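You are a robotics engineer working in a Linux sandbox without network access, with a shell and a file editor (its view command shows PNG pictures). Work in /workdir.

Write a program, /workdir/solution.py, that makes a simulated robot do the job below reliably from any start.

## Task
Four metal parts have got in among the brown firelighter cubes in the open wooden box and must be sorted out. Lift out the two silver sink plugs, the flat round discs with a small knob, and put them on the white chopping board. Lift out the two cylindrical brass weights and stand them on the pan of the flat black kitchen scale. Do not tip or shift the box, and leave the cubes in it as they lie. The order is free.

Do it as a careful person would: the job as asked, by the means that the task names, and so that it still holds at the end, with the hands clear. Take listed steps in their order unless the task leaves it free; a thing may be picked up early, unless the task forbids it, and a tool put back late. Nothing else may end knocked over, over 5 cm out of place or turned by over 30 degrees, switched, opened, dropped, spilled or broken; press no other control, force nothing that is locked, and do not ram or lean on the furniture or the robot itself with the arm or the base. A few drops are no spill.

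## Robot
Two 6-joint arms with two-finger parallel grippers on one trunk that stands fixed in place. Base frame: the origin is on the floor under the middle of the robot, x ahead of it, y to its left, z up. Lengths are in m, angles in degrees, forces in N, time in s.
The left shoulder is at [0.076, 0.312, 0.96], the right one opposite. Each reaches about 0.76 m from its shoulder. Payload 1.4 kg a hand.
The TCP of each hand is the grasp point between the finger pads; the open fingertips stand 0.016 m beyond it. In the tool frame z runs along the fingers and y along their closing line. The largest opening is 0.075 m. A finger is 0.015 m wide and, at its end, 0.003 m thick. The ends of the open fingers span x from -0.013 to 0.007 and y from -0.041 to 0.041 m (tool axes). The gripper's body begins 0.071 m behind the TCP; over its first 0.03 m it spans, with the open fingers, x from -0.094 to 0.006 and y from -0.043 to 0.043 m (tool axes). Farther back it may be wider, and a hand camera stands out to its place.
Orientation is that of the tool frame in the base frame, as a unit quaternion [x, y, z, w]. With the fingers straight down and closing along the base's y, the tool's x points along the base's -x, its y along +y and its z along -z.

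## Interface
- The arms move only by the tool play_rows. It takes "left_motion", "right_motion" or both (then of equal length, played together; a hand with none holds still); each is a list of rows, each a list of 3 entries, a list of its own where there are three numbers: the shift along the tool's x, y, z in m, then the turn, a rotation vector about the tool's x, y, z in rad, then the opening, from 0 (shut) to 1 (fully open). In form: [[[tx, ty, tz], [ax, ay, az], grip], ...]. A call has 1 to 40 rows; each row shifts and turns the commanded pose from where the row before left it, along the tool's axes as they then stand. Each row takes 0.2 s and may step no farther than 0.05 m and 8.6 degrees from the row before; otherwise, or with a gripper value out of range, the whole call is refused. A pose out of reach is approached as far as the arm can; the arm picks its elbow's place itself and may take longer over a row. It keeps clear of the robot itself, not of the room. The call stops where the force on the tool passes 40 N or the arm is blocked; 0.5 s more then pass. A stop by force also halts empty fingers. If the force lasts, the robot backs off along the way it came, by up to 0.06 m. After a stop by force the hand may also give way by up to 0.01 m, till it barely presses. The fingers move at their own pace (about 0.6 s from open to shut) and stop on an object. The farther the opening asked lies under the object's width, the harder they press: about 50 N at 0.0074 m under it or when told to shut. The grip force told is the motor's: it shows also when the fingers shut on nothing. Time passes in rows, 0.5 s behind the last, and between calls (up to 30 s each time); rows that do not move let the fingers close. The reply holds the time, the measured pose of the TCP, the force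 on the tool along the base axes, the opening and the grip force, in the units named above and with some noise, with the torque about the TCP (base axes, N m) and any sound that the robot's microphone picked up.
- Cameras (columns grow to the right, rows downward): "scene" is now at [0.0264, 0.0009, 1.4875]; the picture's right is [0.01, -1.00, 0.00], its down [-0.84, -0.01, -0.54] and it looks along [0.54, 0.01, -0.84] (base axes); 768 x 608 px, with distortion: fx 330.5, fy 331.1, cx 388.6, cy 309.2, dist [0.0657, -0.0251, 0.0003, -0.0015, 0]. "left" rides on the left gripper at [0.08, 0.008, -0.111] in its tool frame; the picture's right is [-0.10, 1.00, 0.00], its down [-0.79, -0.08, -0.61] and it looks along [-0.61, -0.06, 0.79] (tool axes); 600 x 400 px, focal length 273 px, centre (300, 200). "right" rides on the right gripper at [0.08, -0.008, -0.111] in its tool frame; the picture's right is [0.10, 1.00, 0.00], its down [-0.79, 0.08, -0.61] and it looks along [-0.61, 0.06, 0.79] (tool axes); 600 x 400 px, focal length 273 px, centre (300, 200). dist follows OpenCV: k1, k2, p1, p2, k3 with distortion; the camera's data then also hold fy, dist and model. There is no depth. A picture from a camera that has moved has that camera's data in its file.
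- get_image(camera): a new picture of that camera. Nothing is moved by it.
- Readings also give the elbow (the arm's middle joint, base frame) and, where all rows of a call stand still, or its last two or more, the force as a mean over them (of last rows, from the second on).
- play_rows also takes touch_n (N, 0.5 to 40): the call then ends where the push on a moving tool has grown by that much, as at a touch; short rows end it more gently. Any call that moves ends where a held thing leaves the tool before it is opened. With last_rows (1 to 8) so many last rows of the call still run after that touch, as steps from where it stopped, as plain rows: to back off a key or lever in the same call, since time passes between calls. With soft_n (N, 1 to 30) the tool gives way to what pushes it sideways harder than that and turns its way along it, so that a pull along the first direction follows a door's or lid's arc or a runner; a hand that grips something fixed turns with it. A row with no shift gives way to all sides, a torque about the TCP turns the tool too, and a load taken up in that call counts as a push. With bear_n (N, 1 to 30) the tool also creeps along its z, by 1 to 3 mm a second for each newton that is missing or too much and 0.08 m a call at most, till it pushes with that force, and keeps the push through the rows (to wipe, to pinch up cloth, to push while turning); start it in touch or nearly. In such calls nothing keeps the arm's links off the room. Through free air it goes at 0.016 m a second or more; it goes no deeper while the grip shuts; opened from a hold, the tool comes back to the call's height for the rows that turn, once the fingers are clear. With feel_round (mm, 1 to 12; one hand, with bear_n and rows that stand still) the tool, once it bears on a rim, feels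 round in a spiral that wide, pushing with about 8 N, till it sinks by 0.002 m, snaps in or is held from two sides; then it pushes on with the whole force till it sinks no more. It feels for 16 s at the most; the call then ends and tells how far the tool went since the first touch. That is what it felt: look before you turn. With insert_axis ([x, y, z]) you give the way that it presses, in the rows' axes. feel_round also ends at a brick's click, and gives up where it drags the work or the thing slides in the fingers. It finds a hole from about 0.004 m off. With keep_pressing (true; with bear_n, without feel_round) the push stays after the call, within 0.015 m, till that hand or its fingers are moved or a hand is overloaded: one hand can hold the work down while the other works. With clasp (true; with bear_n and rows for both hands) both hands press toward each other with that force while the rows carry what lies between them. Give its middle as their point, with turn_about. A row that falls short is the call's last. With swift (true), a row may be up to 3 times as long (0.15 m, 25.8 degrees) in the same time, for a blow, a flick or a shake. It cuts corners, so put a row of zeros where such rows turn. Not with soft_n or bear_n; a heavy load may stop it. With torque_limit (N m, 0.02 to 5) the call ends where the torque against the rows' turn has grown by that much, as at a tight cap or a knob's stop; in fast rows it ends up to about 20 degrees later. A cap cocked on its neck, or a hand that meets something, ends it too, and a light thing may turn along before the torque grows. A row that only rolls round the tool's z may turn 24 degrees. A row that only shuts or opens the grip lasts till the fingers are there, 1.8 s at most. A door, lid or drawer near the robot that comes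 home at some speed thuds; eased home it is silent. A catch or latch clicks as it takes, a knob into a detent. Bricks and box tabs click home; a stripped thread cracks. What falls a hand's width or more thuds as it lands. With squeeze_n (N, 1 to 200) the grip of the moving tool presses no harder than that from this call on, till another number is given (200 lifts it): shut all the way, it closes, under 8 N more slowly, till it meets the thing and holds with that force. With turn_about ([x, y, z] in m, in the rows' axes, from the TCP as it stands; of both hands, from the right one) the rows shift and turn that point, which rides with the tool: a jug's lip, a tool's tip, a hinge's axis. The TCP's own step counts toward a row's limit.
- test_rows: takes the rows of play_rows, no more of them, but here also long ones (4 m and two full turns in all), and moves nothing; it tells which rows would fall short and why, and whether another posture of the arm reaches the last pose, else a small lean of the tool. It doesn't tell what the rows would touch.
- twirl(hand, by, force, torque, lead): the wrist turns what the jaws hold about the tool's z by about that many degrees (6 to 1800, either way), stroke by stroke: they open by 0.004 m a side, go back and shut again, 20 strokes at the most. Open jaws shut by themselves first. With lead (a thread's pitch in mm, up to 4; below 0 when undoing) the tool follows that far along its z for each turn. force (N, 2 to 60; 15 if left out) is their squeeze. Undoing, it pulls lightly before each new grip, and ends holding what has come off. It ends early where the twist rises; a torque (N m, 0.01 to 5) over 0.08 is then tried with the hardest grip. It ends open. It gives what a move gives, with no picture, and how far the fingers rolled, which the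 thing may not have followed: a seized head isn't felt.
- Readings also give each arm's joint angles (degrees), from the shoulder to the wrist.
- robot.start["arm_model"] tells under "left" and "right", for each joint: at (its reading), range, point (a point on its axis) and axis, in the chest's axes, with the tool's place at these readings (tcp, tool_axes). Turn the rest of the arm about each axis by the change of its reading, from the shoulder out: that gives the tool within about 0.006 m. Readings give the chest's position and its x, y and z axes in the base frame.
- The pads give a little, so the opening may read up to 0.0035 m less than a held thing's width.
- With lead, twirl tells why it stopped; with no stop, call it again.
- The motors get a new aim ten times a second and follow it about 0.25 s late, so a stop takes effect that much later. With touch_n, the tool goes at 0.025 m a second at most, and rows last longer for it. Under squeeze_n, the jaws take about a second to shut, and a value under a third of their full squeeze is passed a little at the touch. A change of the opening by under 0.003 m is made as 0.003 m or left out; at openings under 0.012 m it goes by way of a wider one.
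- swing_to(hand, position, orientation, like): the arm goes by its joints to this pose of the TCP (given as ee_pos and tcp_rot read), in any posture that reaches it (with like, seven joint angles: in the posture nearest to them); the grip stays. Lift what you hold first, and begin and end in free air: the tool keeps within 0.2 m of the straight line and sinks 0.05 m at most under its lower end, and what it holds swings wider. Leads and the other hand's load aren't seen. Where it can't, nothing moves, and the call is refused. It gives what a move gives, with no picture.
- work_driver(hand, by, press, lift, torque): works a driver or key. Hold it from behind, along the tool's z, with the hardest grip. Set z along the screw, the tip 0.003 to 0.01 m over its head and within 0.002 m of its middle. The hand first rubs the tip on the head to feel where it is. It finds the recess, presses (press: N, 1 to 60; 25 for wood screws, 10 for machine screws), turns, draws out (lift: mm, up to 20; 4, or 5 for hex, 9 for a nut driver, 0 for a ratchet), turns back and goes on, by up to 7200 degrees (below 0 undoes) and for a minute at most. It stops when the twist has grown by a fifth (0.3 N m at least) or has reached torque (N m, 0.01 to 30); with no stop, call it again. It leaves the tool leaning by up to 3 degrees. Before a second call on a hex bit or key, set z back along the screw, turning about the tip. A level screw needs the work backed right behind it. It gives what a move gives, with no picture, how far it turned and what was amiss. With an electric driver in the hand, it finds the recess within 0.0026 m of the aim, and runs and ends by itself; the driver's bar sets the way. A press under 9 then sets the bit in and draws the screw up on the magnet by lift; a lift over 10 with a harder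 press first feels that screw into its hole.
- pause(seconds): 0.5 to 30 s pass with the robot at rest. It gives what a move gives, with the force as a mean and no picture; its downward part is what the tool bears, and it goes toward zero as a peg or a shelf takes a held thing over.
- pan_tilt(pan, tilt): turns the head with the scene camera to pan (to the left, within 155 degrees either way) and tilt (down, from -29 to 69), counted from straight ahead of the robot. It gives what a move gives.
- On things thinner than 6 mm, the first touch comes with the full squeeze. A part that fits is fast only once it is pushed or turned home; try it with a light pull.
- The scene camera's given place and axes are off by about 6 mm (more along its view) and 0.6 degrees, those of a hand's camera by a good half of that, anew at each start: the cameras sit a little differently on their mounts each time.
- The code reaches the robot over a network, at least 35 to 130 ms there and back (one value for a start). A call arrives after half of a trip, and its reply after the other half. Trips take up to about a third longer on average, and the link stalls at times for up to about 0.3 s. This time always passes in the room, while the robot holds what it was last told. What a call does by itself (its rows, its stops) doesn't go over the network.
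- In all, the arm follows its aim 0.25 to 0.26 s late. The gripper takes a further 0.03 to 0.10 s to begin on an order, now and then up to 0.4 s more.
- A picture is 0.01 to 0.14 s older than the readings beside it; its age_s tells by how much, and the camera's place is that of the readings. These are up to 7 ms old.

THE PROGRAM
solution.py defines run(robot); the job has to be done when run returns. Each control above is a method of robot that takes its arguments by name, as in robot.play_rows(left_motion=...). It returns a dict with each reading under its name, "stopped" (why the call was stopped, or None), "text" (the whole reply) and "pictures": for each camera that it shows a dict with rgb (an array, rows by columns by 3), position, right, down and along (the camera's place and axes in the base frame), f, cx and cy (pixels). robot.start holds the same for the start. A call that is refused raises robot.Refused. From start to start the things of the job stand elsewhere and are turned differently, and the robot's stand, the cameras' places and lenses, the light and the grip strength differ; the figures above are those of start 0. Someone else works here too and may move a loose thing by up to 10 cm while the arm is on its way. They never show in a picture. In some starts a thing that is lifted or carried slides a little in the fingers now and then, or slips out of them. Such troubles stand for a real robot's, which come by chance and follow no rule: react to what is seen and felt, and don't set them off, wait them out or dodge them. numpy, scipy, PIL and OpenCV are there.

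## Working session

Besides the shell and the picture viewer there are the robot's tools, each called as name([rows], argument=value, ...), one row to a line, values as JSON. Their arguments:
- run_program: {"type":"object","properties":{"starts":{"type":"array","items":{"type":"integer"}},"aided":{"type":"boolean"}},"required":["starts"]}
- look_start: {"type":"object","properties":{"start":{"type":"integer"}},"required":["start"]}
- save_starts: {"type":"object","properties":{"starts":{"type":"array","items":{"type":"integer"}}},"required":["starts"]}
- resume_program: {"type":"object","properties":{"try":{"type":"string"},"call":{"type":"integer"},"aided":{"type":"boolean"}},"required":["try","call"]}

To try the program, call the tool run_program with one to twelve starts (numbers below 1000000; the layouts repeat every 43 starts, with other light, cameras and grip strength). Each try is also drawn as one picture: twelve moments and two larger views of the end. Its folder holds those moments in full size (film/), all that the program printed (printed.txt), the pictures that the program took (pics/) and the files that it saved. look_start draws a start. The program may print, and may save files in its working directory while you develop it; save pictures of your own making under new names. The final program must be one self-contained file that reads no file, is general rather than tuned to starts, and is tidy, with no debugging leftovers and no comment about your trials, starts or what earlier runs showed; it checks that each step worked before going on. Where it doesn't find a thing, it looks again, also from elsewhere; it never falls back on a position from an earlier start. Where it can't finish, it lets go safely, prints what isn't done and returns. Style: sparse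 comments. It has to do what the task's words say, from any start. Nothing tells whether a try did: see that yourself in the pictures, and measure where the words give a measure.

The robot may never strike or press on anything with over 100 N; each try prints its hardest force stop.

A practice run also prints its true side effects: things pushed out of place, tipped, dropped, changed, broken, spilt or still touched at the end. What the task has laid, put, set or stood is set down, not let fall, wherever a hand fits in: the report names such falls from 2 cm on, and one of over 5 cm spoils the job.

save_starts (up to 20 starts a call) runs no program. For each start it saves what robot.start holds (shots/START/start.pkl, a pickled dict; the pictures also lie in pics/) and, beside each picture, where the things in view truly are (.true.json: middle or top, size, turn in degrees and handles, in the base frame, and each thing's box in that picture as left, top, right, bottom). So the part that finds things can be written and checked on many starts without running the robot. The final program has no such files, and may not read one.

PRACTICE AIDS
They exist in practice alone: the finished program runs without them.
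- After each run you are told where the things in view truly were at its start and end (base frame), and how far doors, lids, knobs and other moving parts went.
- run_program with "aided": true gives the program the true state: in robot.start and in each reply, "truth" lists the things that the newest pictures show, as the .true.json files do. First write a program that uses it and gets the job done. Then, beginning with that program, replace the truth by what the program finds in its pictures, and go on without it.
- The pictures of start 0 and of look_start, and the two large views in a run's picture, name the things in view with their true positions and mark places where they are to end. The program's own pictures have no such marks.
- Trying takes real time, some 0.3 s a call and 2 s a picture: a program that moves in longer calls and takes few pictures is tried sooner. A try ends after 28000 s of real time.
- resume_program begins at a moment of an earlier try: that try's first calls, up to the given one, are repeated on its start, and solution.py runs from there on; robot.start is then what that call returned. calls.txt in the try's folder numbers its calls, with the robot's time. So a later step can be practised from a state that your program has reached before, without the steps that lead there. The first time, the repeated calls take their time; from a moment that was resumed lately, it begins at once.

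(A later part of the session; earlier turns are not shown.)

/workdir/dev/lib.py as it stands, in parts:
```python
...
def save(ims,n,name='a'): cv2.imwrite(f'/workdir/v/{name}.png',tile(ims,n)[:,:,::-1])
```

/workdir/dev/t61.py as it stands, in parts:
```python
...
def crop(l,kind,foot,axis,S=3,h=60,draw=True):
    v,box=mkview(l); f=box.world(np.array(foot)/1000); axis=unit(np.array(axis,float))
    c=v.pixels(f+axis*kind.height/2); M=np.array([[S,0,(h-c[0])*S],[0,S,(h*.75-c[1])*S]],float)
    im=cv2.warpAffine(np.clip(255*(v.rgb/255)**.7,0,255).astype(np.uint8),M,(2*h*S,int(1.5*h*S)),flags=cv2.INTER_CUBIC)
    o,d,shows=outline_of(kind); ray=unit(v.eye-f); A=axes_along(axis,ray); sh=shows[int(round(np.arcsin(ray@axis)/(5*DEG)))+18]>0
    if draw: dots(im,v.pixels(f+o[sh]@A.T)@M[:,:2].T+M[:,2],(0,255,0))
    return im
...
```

```bash
cd /workdir; cat src/a_base.py src/d_arm.py
```

```text
"""Sorts two sink plugs and two brass weights out of a box of firelighters.

The head camera finds the box, the board and the scale. The box also serves as the
target on which each hand camera calibrates its arm and finds the parts.
"""
from dataclasses import dataclass
from functools import lru_cache, partial

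import cv2
import numpy as np
from scipy.spatial.transform import Rotation

DEG = np.pi / 180
UP = np.array([0.0, 0.0, 1.0])

COUNTER = 0.91
FLOOR, CUBE_TOP, RIM = COUNTER + 0.007, COUNTER + 0.025, COUNTER + 0.07
BOARD_TOP, SCALE_TOP = COUNTER + 0.009, COUNTER + 0.018
BOX, WALL = np.array([0.075, 0.15]), 0.007
BOARD, SCALE = np.array([0.125, 0.175]), np.array([0.085, 0.11])
PAN, PAN_MIDDLE = np.array([0.073, 0.07]), np.array([0.0, 0.018, 0.0])


@dataclass(frozen=True)
class Grip:
    height: float  # of the pads' middle above the part's foot
    width: float
    cost: float = 0.0
    room: float = 0.013
    twist: float = 0.0  # a quarter turn for a disc that is taken by its faces
    inset: float = 0.0  # of the pads' middle from the part's axis

    @property
    def opening(self):
        return self.width + self.room


@dataclass(frozen=True)
class Kind:
    name: str
    goal: str
    radius: float
    shoulder: float
    knob: float
    height: float
    slack: float  # how far it may lean as it is set down
    rests: tuple  # tilts at which it comes to rest
    grips: tuple
    profile: tuple  # radius, bottom and top of body, stem and knob


PLUG = Kind("plug", "board", 0.034, 0.008, 0.010, 0.026, 20 * DEG, (0, 18, 139),
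            (Grip(0.018, 0.020), Grip(0.0232, 0.020, 3)),
            ((0.0335, 0.003, 0.006), (0.005, 0.008, 0.0195), (0.0096, 0.0215, 0.0245)))
HEAVY = Kind("large weight", "scale", 0.0155, 0.029, 0.0098, 0.045, 12 * DEG, (0, 90),
             (Grip(0.016, 0.031), Grip(0.025, 0.031, 1.5), Grip(0.044, 0.0196, 4)),
             ((0.0153, 0.0005, 0.0285), (0.0056, 0.029, 0.0375), (0.0094, 0.0395, 0.0435)))
LIGHT = Kind("small weight", "scale", 0.012, 0.0225, 0.0077, 0.036, 12 * DEG, (0, 90),
             (Grip(0.0145, 0.024), Grip(0.0195, 0.024, 1.5), Grip(0.037, 0.0154, 4)),
             ((0.0118, 0.0005, 0.022), (0.0043, 0.0225, 0.030), (0.0073, 0.032, 0.0345)))
RIM_GRIPS = tuple(Grip(0.004, 0.007, 4, 0.02, twist * DEG, 0.026) for twist in (-90, 90))


@dataclass(eq=False)
class Part:
    kind: Kind
    foot: np.ndarray = None
    axis: np.ndarray = None
    seen: float = 0.0  # how plainly it showed; 0 once it may have moved
    laid: bool = False  # it was set down by hand
    dropped: bool = False  # it may lie anyhow
    failures: int = 0
    blocked: tuple = ()  # tool axes with which the hand did not get to it

    @property
    def upright(self):
        return self.axis[2] > 0.999

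    @property
    def toppled(self):
        return self.axis[2] < 0.5

    @property
    def spot(self):
        return np.r_[self.foot, self.axis]

    @property
    def middle(self):
        return self.foot + self.axis * self.kind.height / 2


class Trouble(Exception):
    """A step did not work as planned."""


# ---------------------------------------------------------------- geometry

def about(axis, angle):
    i, j = (axis + 1) % 3, (axis + 2) % 3
    R = np.zeros(np.shape(angle) + (3, 3))
    R[..., axis, axis] = 1
    R[..., i, i] = R[..., j, j] = np.cos(angle)
    R[..., j, i], R[..., i, j] = np.sin(angle), -np.sin(angle)
    return R


rx, ry, rz = (partial(about, axis) for axis in range(3))


def rot(vector):
    return cv2.Rodrigues(np.asarray(vector, float))[0]


def rotvec(matrix):
    return Rotation.from_matrix(matrix).as_rotvec()


def unit(v):
    return v / (np.linalg.norm(v, axis=-1, keepdims=True) + 1e-12)


def grid(*axes):
    return np.stack(np.meshgrid(*axes, indexing="ij"), -1).reshape(-1, len(axes))


def outside(local, half):
    """Signed distance from a centred rectangle."""
    x, y = np.abs(local[..., 0]) - half[0], np.abs(local[..., 1]) - half[1]
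    return np.hypot(np.maximum(x, 0), np.maximum(y, 0)) + np.minimum(np.maximum(x, y), 0)


class Frame:
    """Place and heading of a thing on the counter; heights stay absolute."""

    def __init__(self, xy, yaw, score=0.0):
        self.origin, self.yaw, self.axes, self.score = np.array([xy[0], xy[1], 0.0]), yaw, rz(yaw), score

    def world(self, points):
        return points @ self.axes.T + self.origin

    def local(self, points):
        return (points - self.origin) @ self.axes

    def shift_from(self, other):
        return np.linalg.norm(self.origin - other.origin) + 0.15 * abs(np.sin(self.yaw - other.yaw))


# ---------------------------------------------------------------- kinematics

SIDE = {"left": 1, "right": -1}
UPPER, FORE, FORE_BEND = 0.264, np.hypot(0.245, 0.06), np.arctan2(0.06, 0.245)
SHOULDER, WRIST, TCP = 0.02, 0.074, np.array([0.044, 0.0, 0.1663])
LEVEL = ry(90 * DEG)
LOWEST = np.array([-140, -80, 28, -83, 8, -112]) * DEG
HIGHEST = np.array([140, 110, 165, 83, 172, 112]) * DEG


def arm_base(hand):
    return np.array([0.06, 0.3 * SIDE[hand], 0.96])


def tool(heading, tilt, roll=0.0):
    """Tool axes for fingers tilted from straight down toward a heading."""
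    return rz(heading) @ ry(np.pi / 2 - tilt) @ rx(roll) @ LEVEL


def forward(hand, q):
    s = SIDE[hand]
    R = rz(-s * q[0])
    p = arm_base(hand) + SHOULDER * R[:, 0]
    for angle, link in ((q[1], (0, 0, UPPER)), (q[2] - np.pi / 2, (0.245, 0, 0.06)), (q[3], (WRIST, 0, 0))):
        R = R @ ry(angle)
        p = p + R @ link
    R = R @ rz(s * (q[4] - np.pi / 2)) @ rx(-s * q[5]) @ LEVEL
    return p + R @ TCP, R


def inverse(hand, p, R):
    """Joint angles for poses; the elbow comes out straight for those too far."""
    s = SIDE[hand]
    w = p - R @ TCP - arm_base(hand)
    swing = np.arctan2(w[..., 1], w[..., 0])
    M = rz(-swing) @ R
    yaw, pitch = np.arcsin(M[..., 1, 2].clip(-1, 1)), np.arctan2(-M[..., 2, 2], M[..., 0, 2])
    N = rz(-yaw) @ ry(-pitch) @ M
    u = np.hypot(w[..., 0], w[..., 1]) - SHOULDER - WRIST * np.cos(pitch)
    v = w[..., 2] + WRIST * np.sin(pitch)
    d = np.hypot(u, v).clip(0.05, UPPER + FORE - 1e-6)
    lift = np.arctan2(u, v) - np.arccos((UPPER**2 + d * d - FORE**2) / (2 * UPPER * d))
    elbow = np.pi + FORE_BEND - np.arccos((UPPER**2 + FORE**2 - d * d) / (2 * UPPER * FORE))
    return np.stack([-s * swing, lift, elbow, pitch - lift - elbow + np.pi / 2,
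                     np.pi / 2 + s * yaw, -s * np.arctan2(N[..., 2, 1], N[..., 1, 1])], -1)


def camera_mount(hand):
    s = SIDE[hand]
    right, along = unit(np.array([-0.0978 * s, 0.9952, 0])), np.array([-0.6091, -0.0598 * s, 0.7908])
    along = unit(along - right * (right @ along))
    return np.array([0.0804, 0.0079 * s, -0.1108 - 0.0004 * s]), np.array([right, np.cross(along, right), along]).T


# ---------------------------------------------------------------- arms

PAD = np.array([0.0, 0.0, 0.006])
AIRBORNE = RIM + 0.018


def hand_shape(hand, width):
    """Points on the gripper and its camera, in tool axes."""
    z = np.arange(0.016, -0.072, -0.004)
    thick = np.interp(-z, [-0.016, 0, 0.01, 0.025, 0.046, 0.06], [0.003, 0.0045, 0.007, 0.0125, 0.0215, 0.026])
    top = np.interp(-z, [-0.016, -0.005, 0.015, 0.03, 0.06], [0.003, -0.012, -0.026, -0.043, -0.07])
    fingers = [np.c_[x + 0 * z, s * (width / 2 + y) + 0 * z, z]
               for s in (-1, 1) for x, y in ((0.007, 0), (0.007, thick), (top, 0.002))]
    eye, axes = camera_mount(hand)
    body = grid([0.006, -0.094], np.linspace(-0.05, 0.05, 5), [-0.071, -0.101])
    stalk = grid(np.arange(-0.01, 0.08, 0.008), eye[1] + np.array([-0.008, 0.008]), [-0.107, -0.125])
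    side = np.array([-0.0145, 0, 0.0145])
    return np.vstack(fingers + [body, stalk, eye + (grid(side, side, side[::2]) - [0, 0, 0.012]) @ axes.T])


def placed(pose, points):
    return pose[0][..., None, :] + points @ np.swapaxes(pose[1], -1, -2)


class Arm:
    """One arm. Poses are true ones; the gap to the readings is learnt from views of the box."""

    PRIOR = np.array([1.6 * DEG] * 6 + [1.0 * DEG] * 3 + [0.006] * 3 + [0.007] * 3)
    DRIFT = np.array([0.0] * 6 + [0.2 * DEG] * 3 + [0.001] * 3 + [0.0] * 3)

    def __init__(self, robot, hand):
        self.robot, self.hand = robot, hand
        self.errors, self.spread, self.misfits = np.zeros(15), np.diag(self.PRIOR**2), 0
        self.camera_shift, self.finger_views = np.zeros(3), []
        self.grip, self.load, self.route, self.parked = 1.0, None, [], False
        self.take_in(robot.start)
        self.command, self.lag = self.q, np.zeros(6)

    def take_in(self, reply):
        axes = Rotation.from_quat(reply[self.hand + "_tcp_rot"]).as_matrix()
        self.q = inverse(self.hand, np.array(reply[self.hand + "_ee_pos"]), axes)
        self.width = reply[self.hand + "_width"]

    def pose_at(self, q, errors=None):
        e = self.errors if errors is None else errors
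        p, R = forward(self.hand, q + e[:6])
        true = R @ rot(e[6:9])
        return p + R @ e[9:12] + e[12:] - true @ self.camera_shift, true

    def joints_for(self, pose):
        e = self.errors
        R = pose[1] @ rot(e[6:9]).T
        p = pose[0] + pose[1] @ self.camera_shift - R @ e[9:12] - e[12:]
        return inverse(self.hand, p, R) - e[:6]

    def true_joints(self, pose):
        return inverse(self.hand, pose[0] - self.errors[12:], pose[1])

    def spare(self, pose):
        """How far the nearest joint, as read or in truth, is from its limit."""
        q = np.stack([self.joints_for(pose), self.true_joints(pose)])
        return np.minimum(q - LOWEST, HIGHEST - q).min((0, -1))

    @property
    def pose(self):
        return self.pose_at(self.q)

    def shape(self):
        return np.vstack([hand_shape(self.hand, self.width)] + ([self.load] if self.holding else []))

    @property
    def holding(self):
        return self.load is not None and self.width > 0.003

    def run_rows(self, rows):
        self.parked = False
        for first in range(0, len(rows), 40):
            try:
                reply = self.robot.play_rows(**{self.hand + "_motion": rows[first:first + 40]})
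            except self.robot.Refused as refusal:
                reply = dict(self.robot.pause(seconds=0.5), stopped=refusal)
            self.take_in(reply)
            REPLIES.append((len(STEPS), self.hand, reply["text"]))  # DEV
            if reply["stopped"]:
                self.command = self.q
                raise Trouble(f"the {self.hand} arm stopped: {reply['stopped']}")
            if "out of reach" in reply["text"]:  # the robot then aims for the axes that the hand has
                self.command = inverse(self.hand, forward(self.hand, self.command)[0], forward(self.hand, self.q)[1])
            if self.load is not None and not self.holding:
                raise Trouble("the part has slipped out")

    def unseen(self, q):
        """Joint motion that the readings hide; it is large near full stretch and follows slowly."""
        true = self.true_joints(self.pose_at(q))
        bend = min(q[2], true[2]) - FORE_BEND
        return np.r_[true - q, np.sqrt(bend**2 + 0.35) - bend]

    def steer(self, way, step):
        """Leads the arm through joint readings, allowing for its lag."""
        rows, unseen = [], self.unseen(self.q)
        for q in way:
            command = q + self.lag
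            command[2] = max(command[2], FORE_BEND + 4 * DEG)
            (p0, R0), (p1, R1) = forward(self.hand, self.command), forward(self.hand, command)
            turn, before, unseen = rotvec(R0.T @ R1), unseen, self.unseen(q)
            n = 1 + int(max(np.linalg.norm(p1 - p0) / step, np.linalg.norm(turn) / (7 * DEG),
                            np.abs(unseen - before).max() / (0.8 * DEG)))
            rows += [[((R0 @ rot(turn * i / n)).T @ (p1 - p0) / n).tolist(), (turn / n).tolist(), self.grip]
                     for i in range(n)]
            self.command = command
        self.run_rows(rows)

    def step_to(self, pose, step=0.008):
        """One move; part of what the arm misses it by is made up in the next."""
        q = self.joints_for(pose)
        self.steer([q], step)
        self.lag = np.clip(self.lag + 0.6 * (q - self.q), -6 * DEG, 6 * DEG)
        STEPS.append((self.hand, q, self.command, self.q, self.pose[0] - pose[0], self.holding))  # DEV
        return self.pose[0] - pose[0]

    def sink_to(self, pose):
        """A step down among things, after which the hand has to be over its aim."""
        if all(np.linalg.norm(self.step_to(pose)[:2]) > 0.008 for _ in range(3)):
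            raise Trouble("the hand is off its course")

    @property
    def push(self):
        """How far the command lies below the hand."""
        return forward(self.hand, self.q)[0][2] - forward(self.hand, self.command)[0][2]

    def lower(self, poses):
        """Follows the poses down and goes on till what is held rests on something."""
        bottom, axes = poses[-1]
        trail = []
        for pose in poses + [(bottom - k * 0.003 * UP, axes) for k in range(1, 12)]:
            (self.step_to if trail else self.sink_to)(pose)
            height, push = self.pose[0][2] - bottom[2], self.push
            if height < 0.03:
                stalled = any(push - p > max(0.012, 3 * abs(z - height)) for z, p in trail[:-1])
                if stalled and push > max(0.004, height) and height < min(trail)[0] + 0.003:
                    return
                trail.append((height, push))
            elif push > 0.03:
                break
        raise Trouble("the part did not come to rest where it should")

    def travel(self, pose, step=0.04):
        """Goes by the joints, with everything kept above the box."""
        start, end, shape = self.q, self.joints_for(pose), self.shape()
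        n = 1 + int(max(np.abs(end - start).max() / (6 * DEG), np.linalg.norm(pose[0] - self.pose[0]) / step))
        way = [start + (end - start) * i / n for i in range(1, n + 1)]
        for q in way[:-1]:
            while placed(self.pose_at(q), shape)[:, 2].min() < AIRBORNE:
                q[1] -= 0.3 * DEG
        self.lag = np.array([0, -0.5, -0.5, 0, 0, 0]) * DEG * (2 if self.holding else 1)
        self.steer(way, 0.045)

    def set_width(self, width):
        self.grip = min(1.0, width / WIDEST)
        self.run_rows([[[0, 0, 0], [0, 0, 0], self.grip]])

    def withdraw(self):
        """Goes up what is left of the way it came down."""
        for pose in self.route[1:]:
            if pose[0][2] > self.pose[0][2]:
                self.step_to(pose)
        for pose in self.route[-1:]:
            self.step_to(pose)
        self.route = []

    def let_go(self, width):
        self.load, self.lag = None, np.zeros(6)
        self.set_width(width)

    def unfold(self):
        p, R = self.pose
        self.steer([self.joints_for((np.array([p[0] - 0.03, p[1], max(p[2], AIRBORNE + 0.03)]), R @ ry(-0.4)))], 0.03)
        self.park()

    def park(self):
        heading = 30 * DEG * SIDE[self.hand]
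        if not self.parked:
            self.withdraw()
            self.travel((arm_base(self.hand) + rz(heading) @ [0.26, 0, 0.16], tool(heading, 45 * DEG)))
            (p0, R0), (p1, R1) = forward(self.hand, self.command), forward(self.hand, self.q)
            print("dev park", self.hand, ((p1 - p0) * 1000).round(), (rotvec(R1 @ R0.T) / DEG).round(1))  # DEV
            if np.linalg.norm(p1 - p0) > 0.014 or np.linalg.norm(rotvec(R1 @ R0.T)) > 1.8 * DEG:
                self.command = self.q  # the robot has reset its aim meanwhile
        self.parked = True

    def snap(self):
        """A picture, posed as well as is known, and the joint angles that go with it."""
        view = View(self.robot.get_image(camera=self.hand)["pictures"][self.hand])
        view.free = free_of_fingers(self.hand, self.width)
        eye, axes = camera_mount(self.hand)
        R = view.axes @ axes.T
        q = inverse(self.hand, view.eye - R @ eye, R)
        if self.width > WIDEST - 0.001 and len(self.finger_views) < 4:
            self.finger_views.append(view)
            self.camera_shift = fit_mount(self.hand, self.finger_views)
        self.pose_view(view, q)
        return view, q

    def pose_view(self, view, q):
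        (p, R), (eye, axes) = self.pose_at(q), camera_mount(self.hand)
        view.eye, view.axes = p + R @ (eye + self.camera_shift), R @ axes

    def look(self, box):
        """Takes a picture, and learns from it where the box shows well enough."""
        view, q = self.snap()
        p, R = self.pose_at(q)
        J = np.array([np.r_[rotvec(R1 @ R.T), p1 - p] / 1e-5
                      for p1, R1 in (self.pose_at(q, self.errors + 1e-5 * e) for e in np.eye(15))]).T
        spread = self.spread + np.diag((self.DRIFT if self.misfits < 3 else self.PRIOR) ** 2)
        expected = J @ spread @ J.T
        fits = [fit_box(view, box, p, expected, (10, 6, 4, 3, 3))]
        if fits[0][2] < 0.85:
            for turn in likely_turns(view, box, 3):
                start = np.r_[turn, (view.eye - p) - rot(turn) @ (view.eye - p)]
                fits.append(fit_box(view, box, p, expected, (14, 10, 6, 4, 3, 3), start))
        x, information, share, count = max(fits, key=lambda fit: fit[3])
        surprise = np.sqrt(x @ np.linalg.solve(expected, x))
        print("look", self.hand, len(fits), round(share, 2), count, round(surprise, 1), (x[:3] / DEG).round(1), (x[3:] * 1000).round(1))  # DEV
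        LOG.append(dict(hand=self.hand, q=q, view=slim(view), box=box, share=share, width=self.width))  # DEV
        self.misfits = 0 if share > 0.75 and surprise < 9 else self.misfits + 1
        if share < 0.6 or count < 40 or surprise > 9:
            return view
        gain = spread @ J.T @ np.linalg.inv(expected)
        left_over = np.linalg.inv(information + np.linalg.inv(expected))
        self.errors = self.errors + gain @ x
        self.spread = spread - gain @ (expected - left_over) @ gain.T
        self.pose_view(view, q)
        view.fitted = True
        LOG[-1]["view"] = slim(view)  # DEV
        return view

    def lookout(self, box, points, weights, earlier, turn):
        """The pose from which the camera best sees the points and the box, and how well it sees each."""
        rng = np.random.default_rng(turn)
        free = cv2.erode(free_of_fingers(self.hand, WIDEST), np.ones((31, 31), np.uint8))
        shape, base, (eye, _) = hand_shape(self.hand, WIDEST), arm_base(self.hand), camera_mount(self.hand)
        outline = grid([-1, 0, 1], [-1, -0.5, 0, 0.5, 1])
        outline = outline[np.abs(outline).max(1) == 1] * BOX
        rim = box.world(np.c_[outline, np.full(len(outline), RIM)])
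        middle = weights @ points / weights.sum()
        bearing = np.arctan2(*(middle - base)[1::-1])
        swing, back, z, yaw, tilt, roll = rng.uniform([-25, 0.0, 1.03, -45, 10, -105],
                                                      [25, 0.28, 1.19, 45, 75, 105], (20000, 6)).T
        radius = min(np.linalg.norm((middle - base)[:2]), 0.7) - back
        p = base + rz(bearing + swing * DEG)[:, :, 0] * radius[:, None] + (z - base[2])[:, None] * UP
        R = tool(bearing + (swing + yaw) * DEG, tilt * DEG, roll * DEG)
        fine = (self.spare((p, R)) > 0) & (self.joints_for((p, R))[:, 2] > 45 * DEG)
        fine[fine] = placed((p[fine], R[fine]), shape[::3])[..., 2].min(1) > AIRBORNE + 0.025
        p, R, roll = p[fine], R[fine], roll[fine]
        shown = sample(free, hand_pixels(self.hand, (np.vstack([points, rim]) - p[:, None]) @ R))
        eyes = (p + R @ eye)[:, None]
        near = np.minimum(1, 0.19 / np.linalg.norm(eyes - points, axis=2))
        sight = shown[:, :len(points)] * in_sight(box, eyes, points) * near
        framed = np.minimum(shown[:, len(points):].mean(1), 0.85)
        alike = sum(np.exp(-((eyes[:, 0] - view.eye) ** 2).sum(1) / 0.07**2) for view in earlier)
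        k = np.argmax(sight @ weights / weights.sum() + 0.8 * framed - np.abs(roll) / 500 - 0.15 * alike)
        return (p[k], R[k]), sight[k]
```

```bash
cd /workdir; cat src/e_plan.py src/c_parts.py
```

```text
# ---------------------------------------------------------------- planning

SWERVES, TILTS, SKEWS = np.arange(-48, 49, 8) * DEG, np.arange(2, 70, 2) * DEG, np.arange(-30, 31, 10) * DEG
RISES = np.array([0, 3, 7, 13, 21, 31, 43, 55, 67, 79, 91, 103, 115, 127, 139]) / 1000
RELAY_COST = 3.0
MOST_LEAN = 35 * DEG  # from this a part still rights itself


@dataclass
class Way:
    """Poses from a part's place up into free air."""
    arm: Arm
    grip: Grip
    spot: np.ndarray  # the part's foot and axis
    angle: float  # between the fingers and that axis
    poses: list
    cost: float


def part_shape(kind):
    """The middle of a part's foot, then points round its body."""
    return np.vstack([np.zeros(3)] + [circle(kind.radius, z, 12, 0)[:, :3] for z in (0.0, kind.shoulder)])


def in_hand(kind, grip, angle):
    return (part_shape(kind) - [-grip.inset, 0, grip.height]) @ tool(0.0, angle, grip.twist) + PAD


def standing(feet):
    return np.c_[feet, np.tile(UP, (len(feet), 1))]


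def above(side, top):
    """Distance from a prism, given the distances from its side and its top."""
    return np.hypot(np.maximum(side, 0), np.maximum(top, 0)) + np.minimum(np.maximum(side, top), 0)


class Scene:
    def __init__(self):
        self.box = self.board = self.scale = None
        self.parts = [Part(kind) for kind in (PLUG, PLUG, HEAVY, LIGHT)]
        self.stands = []

    def ground(self, points):
        things = ((self.box, BOX), (self.scale, SCALE), (self.board, BOARD))
        over = [outside(frame.local(points), half) < 0 for frame, half in things]
        return np.select(over, [FLOOR, SCALE_TOP, BOARD_TOP], COUNTER)

    def places_round(self, point, reach, step=0.002):
        g = np.arange(-reach, reach + 1e-6, step)
        places = point + grid(g, g, [0])
        places[:, 2] = self.ground(places)
        return places

    def floor_places(self, step):
        xs, ys = (np.arange(-round(h / step), round(h / step) + 1) * step for h in BOX - WALL - 0.012)
        return self.box.world(grid(xs, ys, [FLOOR]))

    def rim_places(self, near):
        """Places where a part may stand on the box's rim, as far as the given places extend."""
        places = self.places_round(self.box.origin, 0.17) * [1, 1, 0] + RIM * UP
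        close = np.all((places > near.min(0) - 0.02)[:, :2] & (places < near.max(0) + 0.02)[:, :2], 1)
        return places[close & (np.abs(outside(self.box.local(places), BOX) + 0.014) < 0.015)]

    def from_others(self, points, moving):
        """Distance from the other parts."""
        gap = np.full(points.shape[:-1], np.inf)
        for part in self.parts:
            if part is not moving and part.seen:
                offset, kind = points - part.foot, part.kind
                z = offset @ part.axis
                r = np.sqrt(np.maximum((offset * offset).sum(-1) - z * z, 0))
                for radius, top in ((kind.radius, kind.shoulder), (kind.knob, kind.height)):
                    gap = np.minimum(gap, above(r - radius, np.maximum(z - top, -z)))
        return gap

    def clearance(self, points, low, moving):
        """Gaps to the surroundings; points marked low may come near what the part stands on."""
        z, from_box = points[..., 2], outside(self.box.local(points), BOX - WALL / 2)
        gap = np.minimum(above(np.abs(from_box) - WALL / 2, z - RIM), self.from_others(points, moving))
        points, z = points[..., ~low, :], z[..., ~low]
        gap[..., ~low] = np.min([gap[..., ~low], z - COUNTER, above(from_box[..., ~low], z - CUBE_TOP),
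                                 above(outside(self.scale.local(points), SCALE), z - SCALE_TOP - 0.002),
                                 above(outside(self.board.local(points), BOARD), z - BOARD_TOP)], 0)
        return gap

    def goal_spots(self, kind):
        """Places to set a part down, with costs that favour the middle but leave room for a second."""
        if kind.goal == "scale":
            xy = grid(*[[-0.044, -0.03, -0.015, 0, 0.015, 0.03, 0.044]] * 2)
            xy = xy[np.abs(xy).max(1) > 0.025]
            cost = (np.abs(xy) > 0.04).sum(1) * 0.6
            return standing(self.scale.world(np.c_[xy, np.full(len(xy), SCALE_TOP)] + PAN_MIDDLE)), cost
        xy = grid([-0.078, -0.055, 0, 0.055, 0.078], [-0.128, -0.105, -0.055, 0, 0.055, 0.105, 0.128])
        cost = (np.abs(xy) > BOARD - 0.06).sum(1) * 1.2
        return standing(self.board.world(np.c_[xy, np.full(len(xy), BOARD_TOP)])), cost

    def done(self, part):
        if not (part.seen and part.laid and part.upright):
            return False
        if part.kind.goal == "scale":
            return outside(self.scale.local(part.foot) - PAN_MIDDLE, PAN) < -part.kind.radius
        return outside(self.board.local(part.foot), BOARD) < -part.kind.radius

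    def inside_work_area(self, point):
        """How far a point lies inside the outline round box, board and scale."""
        corners = [frame.world(grid([-1, 1], [-1, 1], [0]) * np.r_[half, 0])[:, :2]
                   for frame, half in ((self.box, BOX), (self.board, BOARD), (self.scale, SCALE))]
        return cv2.pointPolygonTest(cv2.convexHull(np.vstack(corners).astype(np.float32)), tuple(point[:2]), True)

    def resting_places(self, radius):
        """Free places in and near the box where a part can be left for a new grip."""
        spots = [foot for foot, kind in self.stands if kind.radius >= radius]
        for spot in self.box.world(grid(np.arange(-0.24, 0.25, 0.03), np.arange(-0.33, 0.34, 0.03), [0])):
            from_box, from_board, from_scale = (outside(frame.local(spot), half) - radius for frame, half in
                                                ((self.box, BOX), (self.board, BOARD), (self.scale, SCALE)))
            on_pan = outside(self.scale.local(spot) - PAN_MIDDLE, PAN) < -radius
            on_board = from_board < -2 * radius - 0.015
            on_counter = self.inside_work_area(spot) > radius and min(from_board, from_scale) > 0.015
            if 0.015 < from_box < 0.14 and (on_pan or on_board or on_counter):
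                spots.append(np.r_[spot[:2], self.ground(spot)])
        return np.array(spots).reshape(-1, 3)

    def lying_spots(self, kind):
        """Spots on which a toppled weight can be laid crosswise."""
        places = self.resting_places(PLUG.radius + 0.001)
        axes = rz(np.array([-125, -90, -55, 55, 90, 125]) * DEG)[:, :, 0]
        return np.array([np.r_[place - axis * kind.height / 2 + kind.radius * UP, axis]
                         for place in places[::1 + len(places) // 8] for axis in axes]).reshape(-1, 6)

    def ways(self, arm, part, grip, spots=None, costs=0.0, gripped_at=None, per_spot=False):
        """For each tilt, the cheapest way between free air and the part, as it lies or on one of the spots."""
        kind, skews, snug, blocked = part.kind, [0], 0.0, ()
        if spots is None:
            spots, blocked = part.spot[None], part.blocked
            skews = np.r_[SKEWS, SKEWS + np.pi] if part.toppled and not grip.twist else SKEWS
            body = part.foot + part_shape(kind) @ axes_along(part.axis, np.array([0.6, 0.8, 0.01])).T
            snug = max(0, 0.009 - self.clearance(body, np.ones(len(body), bool), part).min())
        elif grip.twist:
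            gripped_at = np.pi / 2
        k, swerve, tilt, skew = grid(np.arange(len(spots)), SWERVES, TILTS, skews).T
        k = k.astype(int)
        foot, axis = spots[k, :3], spots[k, 3:]
        heading = np.arctan2(*(foot - arm_base(arm.hand)).T[1::-1]) + swerve
        x, y, _ = np.einsum("ni,nij->jn", axis, tool(heading, tilt))
        roll = skew + (np.arctan2(-y, -x) if grip.twist else np.arctan(y / (x + 1e-9)))
        x, askew, z = np.einsum("ni,nij->jn", axis, tool(heading, tilt, roll))
        roll = (roll + grip.twist + np.pi) % (2 * np.pi) - np.pi
        R, angle = tool(heading, tilt, roll), np.arctan2(-x, -z)
        if gripped_at is None:
            if grip.twist:
                askew, angle = np.hypot(askew, z), np.full(len(k), np.pi / 2)
            load, pad = in_hand(kind, grip, angle), foot + grip.height * axis - grip.inset * R[..., 2]
        else:
            load = in_hand(kind, grip, np.full(len(k), gripped_at))
            hanging = (load - PAD) @ np.swapaxes(R, 1, 2)
            pad = np.c_[foot[:, :2] - hanging[:, 0, :2], self.ground(foot) - hanging[..., 2].min(1)]
        hand = hand_shape(arm.hand, grip.opening)
        low = np.r_[(hand[:, 2] > -0.022), np.ones(load.shape[1], bool)]
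        allowed = np.r_[np.zeros(len(hand)), np.full(load.shape[1], snug)]

        def pose_of(rows, pad, tilt):
            R = tool(heading[rows], tilt, roll[rows])
            return pad - R @ PAD, R

        def points_of(rows, pose):
            return np.concatenate([placed(pose, hand), placed(pose, load[rows])], 1)

        def gap_of(points):
            return (self.clearance(points, low, part) + allowed).min(-1)

        def price(gap):
            return np.where(gap > 0.0015, (np.maximum(0.011 - gap, 0) / 0.003) ** 2, np.inf)

        tips = placed((pad - R @ PAD, R), hand[hand[:, 2] > 0.013])
        sunk = self.ground(pad) - tips[..., 2].min(1)
        if kind is PLUG and gripped_at is None and not grip.twist:
            sunk = np.maximum(sunk, 0.0055 - np.einsum("nki,ni->nk", tips - foot[:, None], axis).min(1))
        sunk = np.maximum(sunk, 0)
        pad = pad + sunk[:, None] * UP
        spare = arm.spare((pad - R @ PAD, R))
        cost = (np.broadcast_to(costs, len(spots))[k] + 0.5 * (swerve / (40 * DEG)) ** 2
                + 0.5 * (tilt / (60 * DEG)) ** 2 + 0.5 * (roll / (60 * DEG)) ** 2
                + np.maximum(1 - spare / (12 * DEG), 0) ** 2 + (askew / 0.17) ** 2 + (sunk / 0.004) ** 2
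                + sum(4 * np.exp(-4 * ((R - axes) ** 2).sum((1, 2))) for axes in blocked))
        past_body = (grip.height > kind.shoulder) & (np.abs(angle) > 105 * DEG)
        rows = np.flatnonzero((spare > 0) & (sunk < 0.009) & (np.abs(askew) < 0.4) & ~past_body)
        rough = cost[rows] + np.concatenate([price(gap_of(points_of(r, pose_of(r, pad[r], tilt[r]))))
                                             for r in np.array_split(rows, len(rows) // 1000 + 1)])
        rows = rows[np.argsort(rough)[:np.isfinite(rough).sum()]]
        if not len(rows):
            return []
        group = tilt + 2 * k * per_spot
        rows = np.concatenate([rows[group[rows] == g][:2 if per_spot else 10] for g in np.unique(group[rows])])
        slope, rows = np.tile([0, 0.3, 0.7], len(rows)), np.repeat(rows, 3)

        away, closing = UP - slope[:, None] * rz(heading[rows])[:, :, 0], R[rows, :, 1]
        along_pads = unit(away - closing * (away * closing).sum(1, keepdims=True)) * np.hypot(1, slope)[:, None]
        tilts, gap, steps = tilt[rows], np.full(len(rows), np.inf), []
        rising, length = np.ones(len(rows), bool), np.zeros(len(rows), int)
        for rise in RISES:
            at = pad[rows] + rise * away + min(rise, 0.031) * (along_pads - away)
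            while True:
                pose = pose_of(rows, at, tilts)
                short = rising & (arm.spare(pose) < 0)
                if not np.any(short & (tilts < 80 * DEG)):
                    break
                tilts = tilts + short * DEG
            points = points_of(rows, pose)
            gap[rising] = np.minimum(gap[rising], gap_of(points[rising]))
            gap[short] = 0
            length += rising
            rising &= ~short & (points[..., 2].min(1) < AIRBORNE)
            steps.append(pose)
        total = cost[rows] + price(gap * ~rising) + 0.3 * slope + 0.5 * ((tilts - tilt[rows]) / (20 * DEG)) ** 2
        best = {}
        for i in np.argsort(-total):
            if np.isfinite(total[i]):
                poses = [(p[i], R[i]) for p, R in steps[:length[i]]]
                best[group[rows[i]]] = Way(arm, grip, spots[k[rows[i]]], angle[rows[i]], poses, total[i])
        return list(best.values())

    def plan(self, arms, part):
        """The cheapest way to move a part toward its goal: cost, pick, and the spot to leave it on, if any."""
        kind, goal, best = part.kind, self.goal_spots(part.kind), (np.inf, None, None)
        grips = kind.grips + (RIM_GRIPS if kind is PLUG and part.toppled else ())
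        picks, puts = [], []
        for grip in grips:
            if grip.cost < best[0]:
                for arm in arms:
                    picks += self.ways(arm, part, grip)
                    puts += self.ways(arm, part, grip, *goal)
                best = (*best_pair(kind, picks, puts), None)
        if best[0] < RELAY_COST + 2 or not (picks and puts):
            return best
        spots = standing(self.resting_places(kind.radius))
        if kind is not PLUG and part.toppled:
            spots = np.vstack([spots, self.lying_spots(kind)])
        stops = [way for arm in {way.arm for way in picks + puts} for grip in grips if len(spots)
                 for way in self.ways(arm, part, grip, spots, per_spot=True)]
        for spot in spots:
            there = [way for way in stops if np.array_equal(way.spot, spot)]
            cost, pick = best_pair(kind, picks, there)
            cost += best_pair(kind, [way for way in there if not way.grip.twist], puts)[0]
            cost += RELAY_COST + 5 * max(0, outside(self.box.local(spot[:3]), BOX))
            best = min(best, (cost, pick, spot), key=first)
        return best


def first(items):
    return items[0]


def lean_cost(kind, gripped_at, put):
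    lean = abs(put.angle - gripped_at)
    return 2.5 * (lean / kind.slack) ** 2 if lean < MOST_LEAN else np.inf


def best_pair(kind, picks, puts):
    pairs = [(pick.cost + put.cost + pick.grip.cost + lean_cost(kind, pick.angle, put), pick)
             for pick in picks for put in puts if pick.arm is put.arm and pick.grip == put.grip]
    return min([(np.inf, None)] + pairs, key=first)


# ---------------------------------------------------------------- fingers and parts

FINGER_OUTLINE = np.array([[7.5, 41.2, 11], [7.5, 42, 1], [7.5, 44.3, -9], [7.5, 50, -25.5], [7.5, 59, -45.7],
                           [0.5, 37.5, 13], [-5.5, 37.5, 10], [-11, 37.5, 5.8], [-26, 37.5, -15]]) / 1000
FINGER_HULL = np.array([[7, -3, 20], [7, 8, 20], [-12, -3, 20], [-12, 8, 20],
                        [8, 36, -60], [8, -3, -60], [-80, -4, -60], [-80, 36, -60]]) / 1000
HAND_FOCAL, HAND_CENTRE, WIDEST = 272.9, np.array([300.0, 200.0]), 0.075


def hand_pixels(hand, points):
    eye, axes = camera_mount(hand)
    v = (points - eye) @ axes
    return HAND_CENTRE + HAND_FOCAL * v[..., :2] / np.maximum(v[..., 2:], 1e-3)


def free_of_fingers(hand, width):
    free = np.zeros((400, 600), np.float32)
    free[2:275, 2:-2] = 1
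    for s in (-1, 1):
        u = hand_pixels(hand, (FINGER_HULL + [0, width / 2, 0]) * [1, s, 1])
        cv2.fillConvexPoly(free, cv2.convexHull(u.round().astype(np.int32)), 0)
    return free


def fit_mount(hand, views):
    """How far the camera sits from its given place, from the outline of the open fingers."""
    slopes = []
    for view in views:
        grey = np.sqrt(blur(view.rgb.mean(2), 0.8) + 5)
        slopes.append(np.dstack([cv2.Sobel(grey, -1, 1, 0), cv2.Sobel(grey, -1, 0, 1)]) / 8)
    pieces = []
    for s in (-1, 1):
        for i in (0, 1, 2, 3, 5, 6, 7):
            a, b = FINGER_OUTLINE[i:i + 2] * [1, s, 1]
            t = hand_pixels(hand, b) - hand_pixels(hand, a)
            n = max(3, int(np.linalg.norm(t) / 3))
            outward = unit(np.array([t[1], -t[0]])) * np.sign(t[1]) * s * (1 if i < 4 else -1)
            rises = [slope @ outward.astype(np.float32) for slope in slopes]
            response = np.mean([np.tanh(np.maximum(r, -0.4 * r) / 0.8) for r in rises], 0)
            pieces.append((a + (b - a) * ((np.arange(n) + 0.5) / n)[:, None], response))
    shift = np.zeros(3)
    for span, n in (((0.009, 0.009, 0.024), 19), ((0.001, 0.001, 0.003), 9)):
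        shifts = shift + grid(*[np.linspace(-a, a, n) for a in span]) @ camera_mount(hand)[1].T
        value = sum(sample(r, hand_pixels(hand, p - shifts[:, None])).sum(1) for p, r in pieces)
        shift = shifts[value.argmax()]
    print("mount", hand, (shift * 1000).round(1), round(value.max() / sum(len(p) for p, _ in pieces), 2))  # DEV
    return shift


def in_sight(box, eye, points, margin=0.0):
    """Whether the box's walls leave the points open to the eye."""
    eye, points = box.local(eye), box.local(points)
    rise = np.maximum(eye[..., 2:] - points[..., 2:], 1e-6)
    at_rim = points + (eye - points) * np.clip((RIM - points[..., 2:]) / rise, 0, 1)
    inside = outside(points, BOX) < 0
    clear = np.all([outside(points + (at_rim - points) * t, BOX) > margin for t in (0.33, 0.67, 1)], 0)
    return np.where(inside, outside(at_rim, BOX - WALL) < -margin, clear) | (points[..., 2] > RIM)


def axes_along(axis, toward):
    """Right-handed axes whose z is the axis and whose x leans the given way."""
    x = unit(toward - axis * (toward * axis).sum(-1, keepdims=True))
    return np.stack([x, np.cross(axis, x), np.broadcast_to(axis, x.shape)], -1)


def depth_of(kind, axis):
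    """How far a part reaches below the middle of its foot."""
    sin = np.sqrt(np.maximum(1 - axis[..., 2] ** 2, 0))
    return np.max([r * sin - z * axis[..., 2] for r, *ends in kind.profile for z in ends], 0)


def circle(radius, z, count, phase=0.5):
    """Points round the z axis, each with its direction."""
    a = (np.arange(count) + phase) * 2 * np.pi / count
    return np.c_[radius * np.cos(a), radius * np.sin(a), z + 0 * a, -np.sin(a), np.cos(a), 0 * a]


@lru_cache
def outline_of(kind):
    """A part's edge points and their directions, x toward the eye, and which show from each elevation."""
    rows, rays = [], ry(np.arange(90, -91, -5) * DEG)[:, :, 0]
    for i, (radius, low, high) in enumerate(kind.profile):
        for z, s in () if i == 1 else ((low, -1), (high, 1)):
            ring = circle(radius, z, 10 + int(420 * radius))
            rows.append(np.c_[ring, s * (ring[:, 0] > 0) * (high - low < 0.01)])  # a thin part's faint edge
        rows += [[0, s * radius, z, 0, 0, 1, 0] for z in np.arange(low + 0.002, high - 0.001, 0.004) for s in (-1, 1)]
    rows, faint = np.split(np.vstack(rows), [6], 1)
    points = rows[:, None, :3] + rays[:, None, None] * np.arange(0.001, 0.08, 0.0005)[:, None]
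    r, z = np.hypot(points[..., 0], points[..., 1]) + 2e-4, points[..., 2]
    hidden = np.any([(r < radius) & (z > low + 2e-4) & (z < high - 2e-4) for radius, low, high in kind.profile], (0, 3))
    shows = ~hidden & (faint.T * rays[:, 2:] <= 0)
    if kind is PLUG:  # from below it shows a hollow with a hole in it
        hollow, below = np.vstack([circle(0.032, 0.0, 30), circle(0.0049, 0.007, 10)]), rays[:, 2:] < -0.05
        shows = np.c_[shows & ~(below & (rows[:, 2] < kind.shoulder)), below.repeat(len(hollow), 1)]
        rows = np.vstack([rows, hollow])
    return rows[:, :3], rows[:, 3:], shows / shows.sum(1, keepdims=True)


def edge_tensor(view, sigma):
    if sigma not in view.tensors:
        colour = np.log(blur(view.rgb, 0.6) + 14)
        gx, gy = (cv2.Sobel(colour, -1, *d) / 8 for d in ((1, 0), (0, 1)))
        view.tensors[sigma] = blur(np.dstack([(gx * gx).sum(2), (gx * gy).sum(2), (gy * gy).sum(2)]), sigma)
    return view.tensors[sigma]


def evidence(view, box, kind, feet, axis, sigma):
    """Summed agreement of the picture with a part in each pose, and the weight of what shows."""
    offsets, directions, shows = outline_of(kind)
    ray = unit(view.eye - feet)
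    axes = np.swapaxes(axes_along(axis, ray), 1, 2)
    points, directions = feet[:, None] + offsets @ axes, directions @ axes
    u, n = view.normals(points, directions)
    xx, xy, yy = np.moveaxis(sample(edge_tensor(view, sigma), u), -1, 0)
    across = np.maximum(xx * n[..., 0] ** 2 + 2 * xy * n[..., 0] * n[..., 1] + yy * n[..., 1] ** 2, 0)
    across, along = np.sqrt(across), np.sqrt(np.maximum(xx + yy - across, 0))
    elevation = np.arcsin((ray * axis).sum(1).clip(-1, 1))
    weight = shows[np.round(elevation / (5 * DEG)).astype(int) + 18] * sample(view.free, u)
    weight *= in_sight(box, view.eye, points, 0.002) * np.sqrt(1.001 - (directions @ ray[..., None])[..., 0] ** 2)
    weight *= np.minimum(1, 0.2 / np.linalg.norm(view.eye - feet, axis=1))[:, None]
    votes = weight * (across - along) / (across + along + 0.03)
    one_sided = np.abs((votes * (n @ [1, 1j]) ** 2).sum(1))
    total, weight = votes.sum(1) - 0.7 * one_sided, weight.sum(1)
    if kind is not PLUG:  # brass is of a deeper colour than the box, the cubes of a paler one
        body = feet + axis * kind.shoulder / 2
        paler = np.clip(0.1 - sample(view.depth_of_colour, view.pixels(body)), 0, 0.4)
        total -= 0.25 * weight * paler * (outside(box.local(body), BOX) < 0)
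    return total, weight


def match(views, box, kind, feet, axis=UP, sigma=0.7):
    values = []
    for rows in np.array_split(np.c_[feet, np.broadcast_to(axis, feet.shape)], len(feet) // 500 + 1):
        total, weight = sum((np.array(evidence(view, box, kind, rows[:, :3], rows[:, 3:], sigma)) for view in views),
                            np.zeros((2, len(rows))))
        values.append(total / (weight + 0.2 + 0.08 * len(views)))
    return np.concatenate(values)


def find_upright(views, box, kind, feet):
    value = match(views, box, kind, feet)
    g = np.arange(-4, 5) * 0.0005
    feet = feet[value.argmax()] + grid(g, g, [0])
    value = match(views, box, kind, feet)
    return value.max(), feet[value.argmax()], UP


def into_wall(box, kind, feet, axis):
    """How deep a part's body would reach into the box's wall."""
    ring, middle = circle(kind.radius, 0.0, 12)[:, :3], feet + axis * kind.shoulder / 2
    points = middle[:, None] + ring @ np.swapaxes(axes_along(axis, np.array([0.6, 0.8, 0.01])), 1, 2)
    side = np.sign(outside(box.local(middle), BOX - WALL / 2))[:, None]
    return np.minimum(WALL / 2 - side * outside(box.local(points), BOX - WALL / 2), RIM - points[..., 2]).max(1)


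def find_fallen(views, box, kind, places, hint=np.zeros(3)):
    """The best pose of a part that lies anyhow above one of the places; an axis like the hint is favoured."""
    rng, n, rests = np.random.default_rng(0), 6000 + 8 * len(places), np.array(kind.rests) * DEG
    tilts = np.where(rng.random(n) < 0.6, rng.choice(rests[1:], n), np.arccos(rng.uniform(-1, 1, n)))
    axis = (rz(rng.uniform(0, 2 * np.pi, n)) @ ry(tilts))[:, :, 2]
    poses = np.c_[places[rng.integers(len(places), size=n)], rng.exponential(0.003, n), axis]
    for keep, sigma, spread in ((1000, 2.5, 1), (500, 2.5, 1), (250, 1.6, 0.7), (120, 1.6, 0.5),
                                (60, 0.7, 0.4), (30, 0.7, 0.3), (15, 0.7, 0.15), (1, 0.7, 0)):
        poses[:, 3], poses[:, 4:] = poses[:, 3].clip(0, 0.03), unit(poses[:, 4:])
        lift, axis = poses[:, 3], poses[:, 4:]
        feet = poses[:, :3] - axis * [1, 1, 0] * kind.height / 2 + (lift + depth_of(kind, axis))[:, None] * UP
        odd = np.abs(np.arccos(axis[:, 2:]) - rests).min(1) / (20 * DEG) + lift / 0.015
        value = match(views, box, kind, feet, axis, sigma) - 0.04 * np.minimum(odd, 1)
        value -= 15 * np.maximum(into_wall(box, kind, feet, axis) - 0.004, 0)
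        best = np.argsort(-value - 0.1 * np.maximum(axis @ hint, 0) ** 2)[:keep]
        noise = rng.normal(0, spread, (6 * keep, 7)) * [0.003, 0.003, 0, 0.003, 0.15, 0.15, 0.15]
        poses = np.vstack([poses[best], np.tile(poses[best], (6, 1)) + noise])
    return value[best[0]], feet[best[0]], axis[best[0]]


def changed_places(before, after):
    """Places on the counter where two pictures of a resting camera differ most."""
    change = np.abs(np.log(blur(after.rgb, 1) + 20) - np.log(blur(before.rgb, 1) + 20)).max(2)
    _, _, _, middles = cv2.connectedComponentsWithStats((blur(np.minimum(change, 0.6), 2.5) > 0.38).astype(np.uint8))
    rays = np.c_[(middles[1:] - after.centre) / after.f, np.ones(len(middles) - 1)] @ after.axes.T
    return after.eye + rays * (COUNTER + 0.02 - after.eye[2]) / np.minimum(rays[:, 2:], -0.01)
```

```bash
cd /workdir; ls runs/048_start222 ; ls runs/048_start222/pics | grep png | tr '\n' ' '; grep -n "left the tool" runs/048_start222/calls.txt | cut -c1-300; head -5 runs/048_start222/calls.txt | cut -c1-300
```

```text
calls.txt
film
film.png
pics
printed.txt
solution.py
000_left.png 000_right.png 000_scene.png 007_scene.png 008_scene.png 012_left.png 014_left.png 016_left.png 021_right.png 024_right.png 026_right.png 030_right.png 036_right.png 070_scene.png 101_scene.png 104_right.png 107_right.png 111_right.png 116_right.png 149_scene.png 152_right.png 155_right.png 157_right.png 161_right.png 167_right.png 197_scene.png 200_left.png 203_left.png 205_left.png 208_left.png 212_right.png 214_right.png 217_right.png 221_right.png 226_right.png 255_scene.png 278_scene.png 281_right.png 285_left.png 287_left.png 290_left.png 294_right.png 296_right.png 299_right.png 304_right.png 332_scene.png 359_scene.png 362_right.png 364_scene.png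 367_right.png 369_right.png 371_right.png 375_left.png 378_left.png 380_left.png 384_right.png 386_right.png 388_right.png 391_scene.png 394_right.png 396_right.png 398_right.png 402_left.png 405_left.png 407_left.png 411_right.png 413_right.png 415_right.png 417_scene.png 420_right.png 422_right.png 424_right.png 428_left.png 430_left.png 433_left.png 437_right.png 439_right.png 441_right.png 1 1.4 s play_rows
2 3.2 s play_rows
3 4.7 s play_rows
4 7.2 s play_rows
5 8.4 s pan_tilt
```

```bash
cd /workdir; cat dev/util.py | head -60; cat dev/lg.sh; cat src/mk.sh; sed -n 120,200p runs/048_start222/calls.txt | tr '\n' ';' | cut -c1-2500; cat runs/048_start222/printed.txt
```

```text
import numpy as np, pickle
from scipy.spatial.transform import Rotation as Rot
from kin import *
np.set_printoptions(precision=4,suppress=True,linewidth=160)
def pose(r,h): return np.array(r[h+'_ee_pos']),Rot.from_quat(r[h+'_tcp_rot']).as_matrix()
def swing(robot,h,p,R):
    q=ik(h,np.array(p),R); assert ok(q),q
    r=robot.swing_to(hand=h,position=list(map(float,p)),orientation=Rot.from_matrix(R).as_quat().tolist(),like=np.insert(q,2,0).tolist())

    return r
def rows(p0,R0,p1,R1,g,step=0.03,ang=7):
    rv=Rot.from_matrix(R0.T@R1).as_rotvec()
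    n=max(1,int(np.ceil(max(np.linalg.norm(p1-p0)/step,np.degrees(np.linalg.norm(rv))/ang))))
    out=[];R=R0
    for i in range(n):
        out.append([(R.T@(p1-p0)/n).tolist(),(rv/n).tolist(),g]); R=R@Rot.from_rotvec(rv/n).as_matrix()
    return out
#!/bin/bash
grep -v '^look\|^mount\|^box\|^board\|^scale' /workdir/runs/$1/log.txt | cut -c1-${2:-130}
#!/bin/bash
cd /workdir/src
if [ "$1" = final ]; then cat [a-f]_*.py | grep -v '# DEV$' > ../solution.py
else cat [a-f]_*.py z_dev.py > ../solution.py; fi
cd ..; python -c "import solution"
120 158.9 s play_rows;121 159.9 s play_rows;122 160.9 s play_rows;123 162.0 s play_rows;124 162.7 s play_rows;125 165.9 s play_rows;126 170.7 s play_rows;127 170.8 s get_image;128 173.0 s play_rows;129 177.6 s play_rows;130 177.7 s get_image;131 181.8 s play_rows;132 181.9 s get_image;133 184.8 s play_rows;134 184.9 s get_image;135 192.8 s play_rows;136 198.5 s play_rows;137 198.6 s get_image;138 200.3 s play_rows;139 201.7 s play_rows;140 202.5 s play_rows;141 203.3 s play_rows;142 203.4 s get_image;143 204.3 s play_rows;144 205.3 s play_rows;145 206.3 s play_rows;146 207.2 s play_rows;147 208.1 s play_rows;148 209.1 s play_rows;149 210.1 s play_rows;150 211.1 s play_rows;151 212.1 s play_rows;152 212.9 s play_rows;153 213.8 s play_rows;154 214.6 s play_rows;155 215.4 s play_rows;156 216.1 s play_rows;157 217.1 s play_rows;158 217.9 s play_rows;159 218.7 s play_rows;160 219.7 s play_rows;161 220.7 s play_rows;162 221.7 s play_rows;163 222.7 s play_rows;164 224.6 s play_rows;165 225.8 s play_rows;166 226.8 s play_rows;167 227.8 s play_rows;168 228.6 s play_rows;169 233.0 s play_rows;170 233.1 s get_image;171 235.0 s play_rows;172 237.9 s play_rows;173 238.0 s get_image;174 239.0 s play_rows;175 240.9 s play_rows;176 241.0 s get_image;177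 243.0 s play_rows;178 243.1 s get_image;179 246.3 s play_rows;180 246.4 s get_image;181 249.5 s play_rows;182 250.7 s play_rows;183 254.6 s play_rows;184 254.7 s get_image;185 257.9 s play_rows;186 258.0 s get_image;187 260.3 s play_rows;188 260.4 s get_image;189 291.2 s play_rows;190 294.3 s play_rows;191 294.4 s get_image;192 296.0 s play_rows;193 300.2 s play_rows;194 301.0 s play_rows;195 301.8 s play_rows;196 301.9 s get_image;197 303.2 s play_rows;198 304.7 s play_rows;199 306.3 s play_rows;200 307.7 s play_rows;
The large weight has to be tried again: the right arm stopped: stopped in row 12 (right hand): the held thing left the tool; the commanded pose is now the measured one.
The small weight has to be tried again: the right arm stopped: stopped in row 2 (right hand): the held thing left the tool; the commanded pose is now the measured one.
Not done: a large weight is not on the scale.
```

```bash
cd /workdir; python3 -c "
from PIL import Image
import glob
fs=['149_scene','197_scene','364_scene','417_scene']
ims=[Image.open(f'runs/048_start222/pics/{f}.png').convert('RGB').crop((250,180,600,400)).resize((700,440),Image.LANCZOS) for f in fs]
o=Image.new('RGB',(1400,880))
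for i,m in enumerate(ims): o.paste(m,((i%2)*700,(i//2)*440))
o.save('v/a.png')
"
```

```text
(no output)
```

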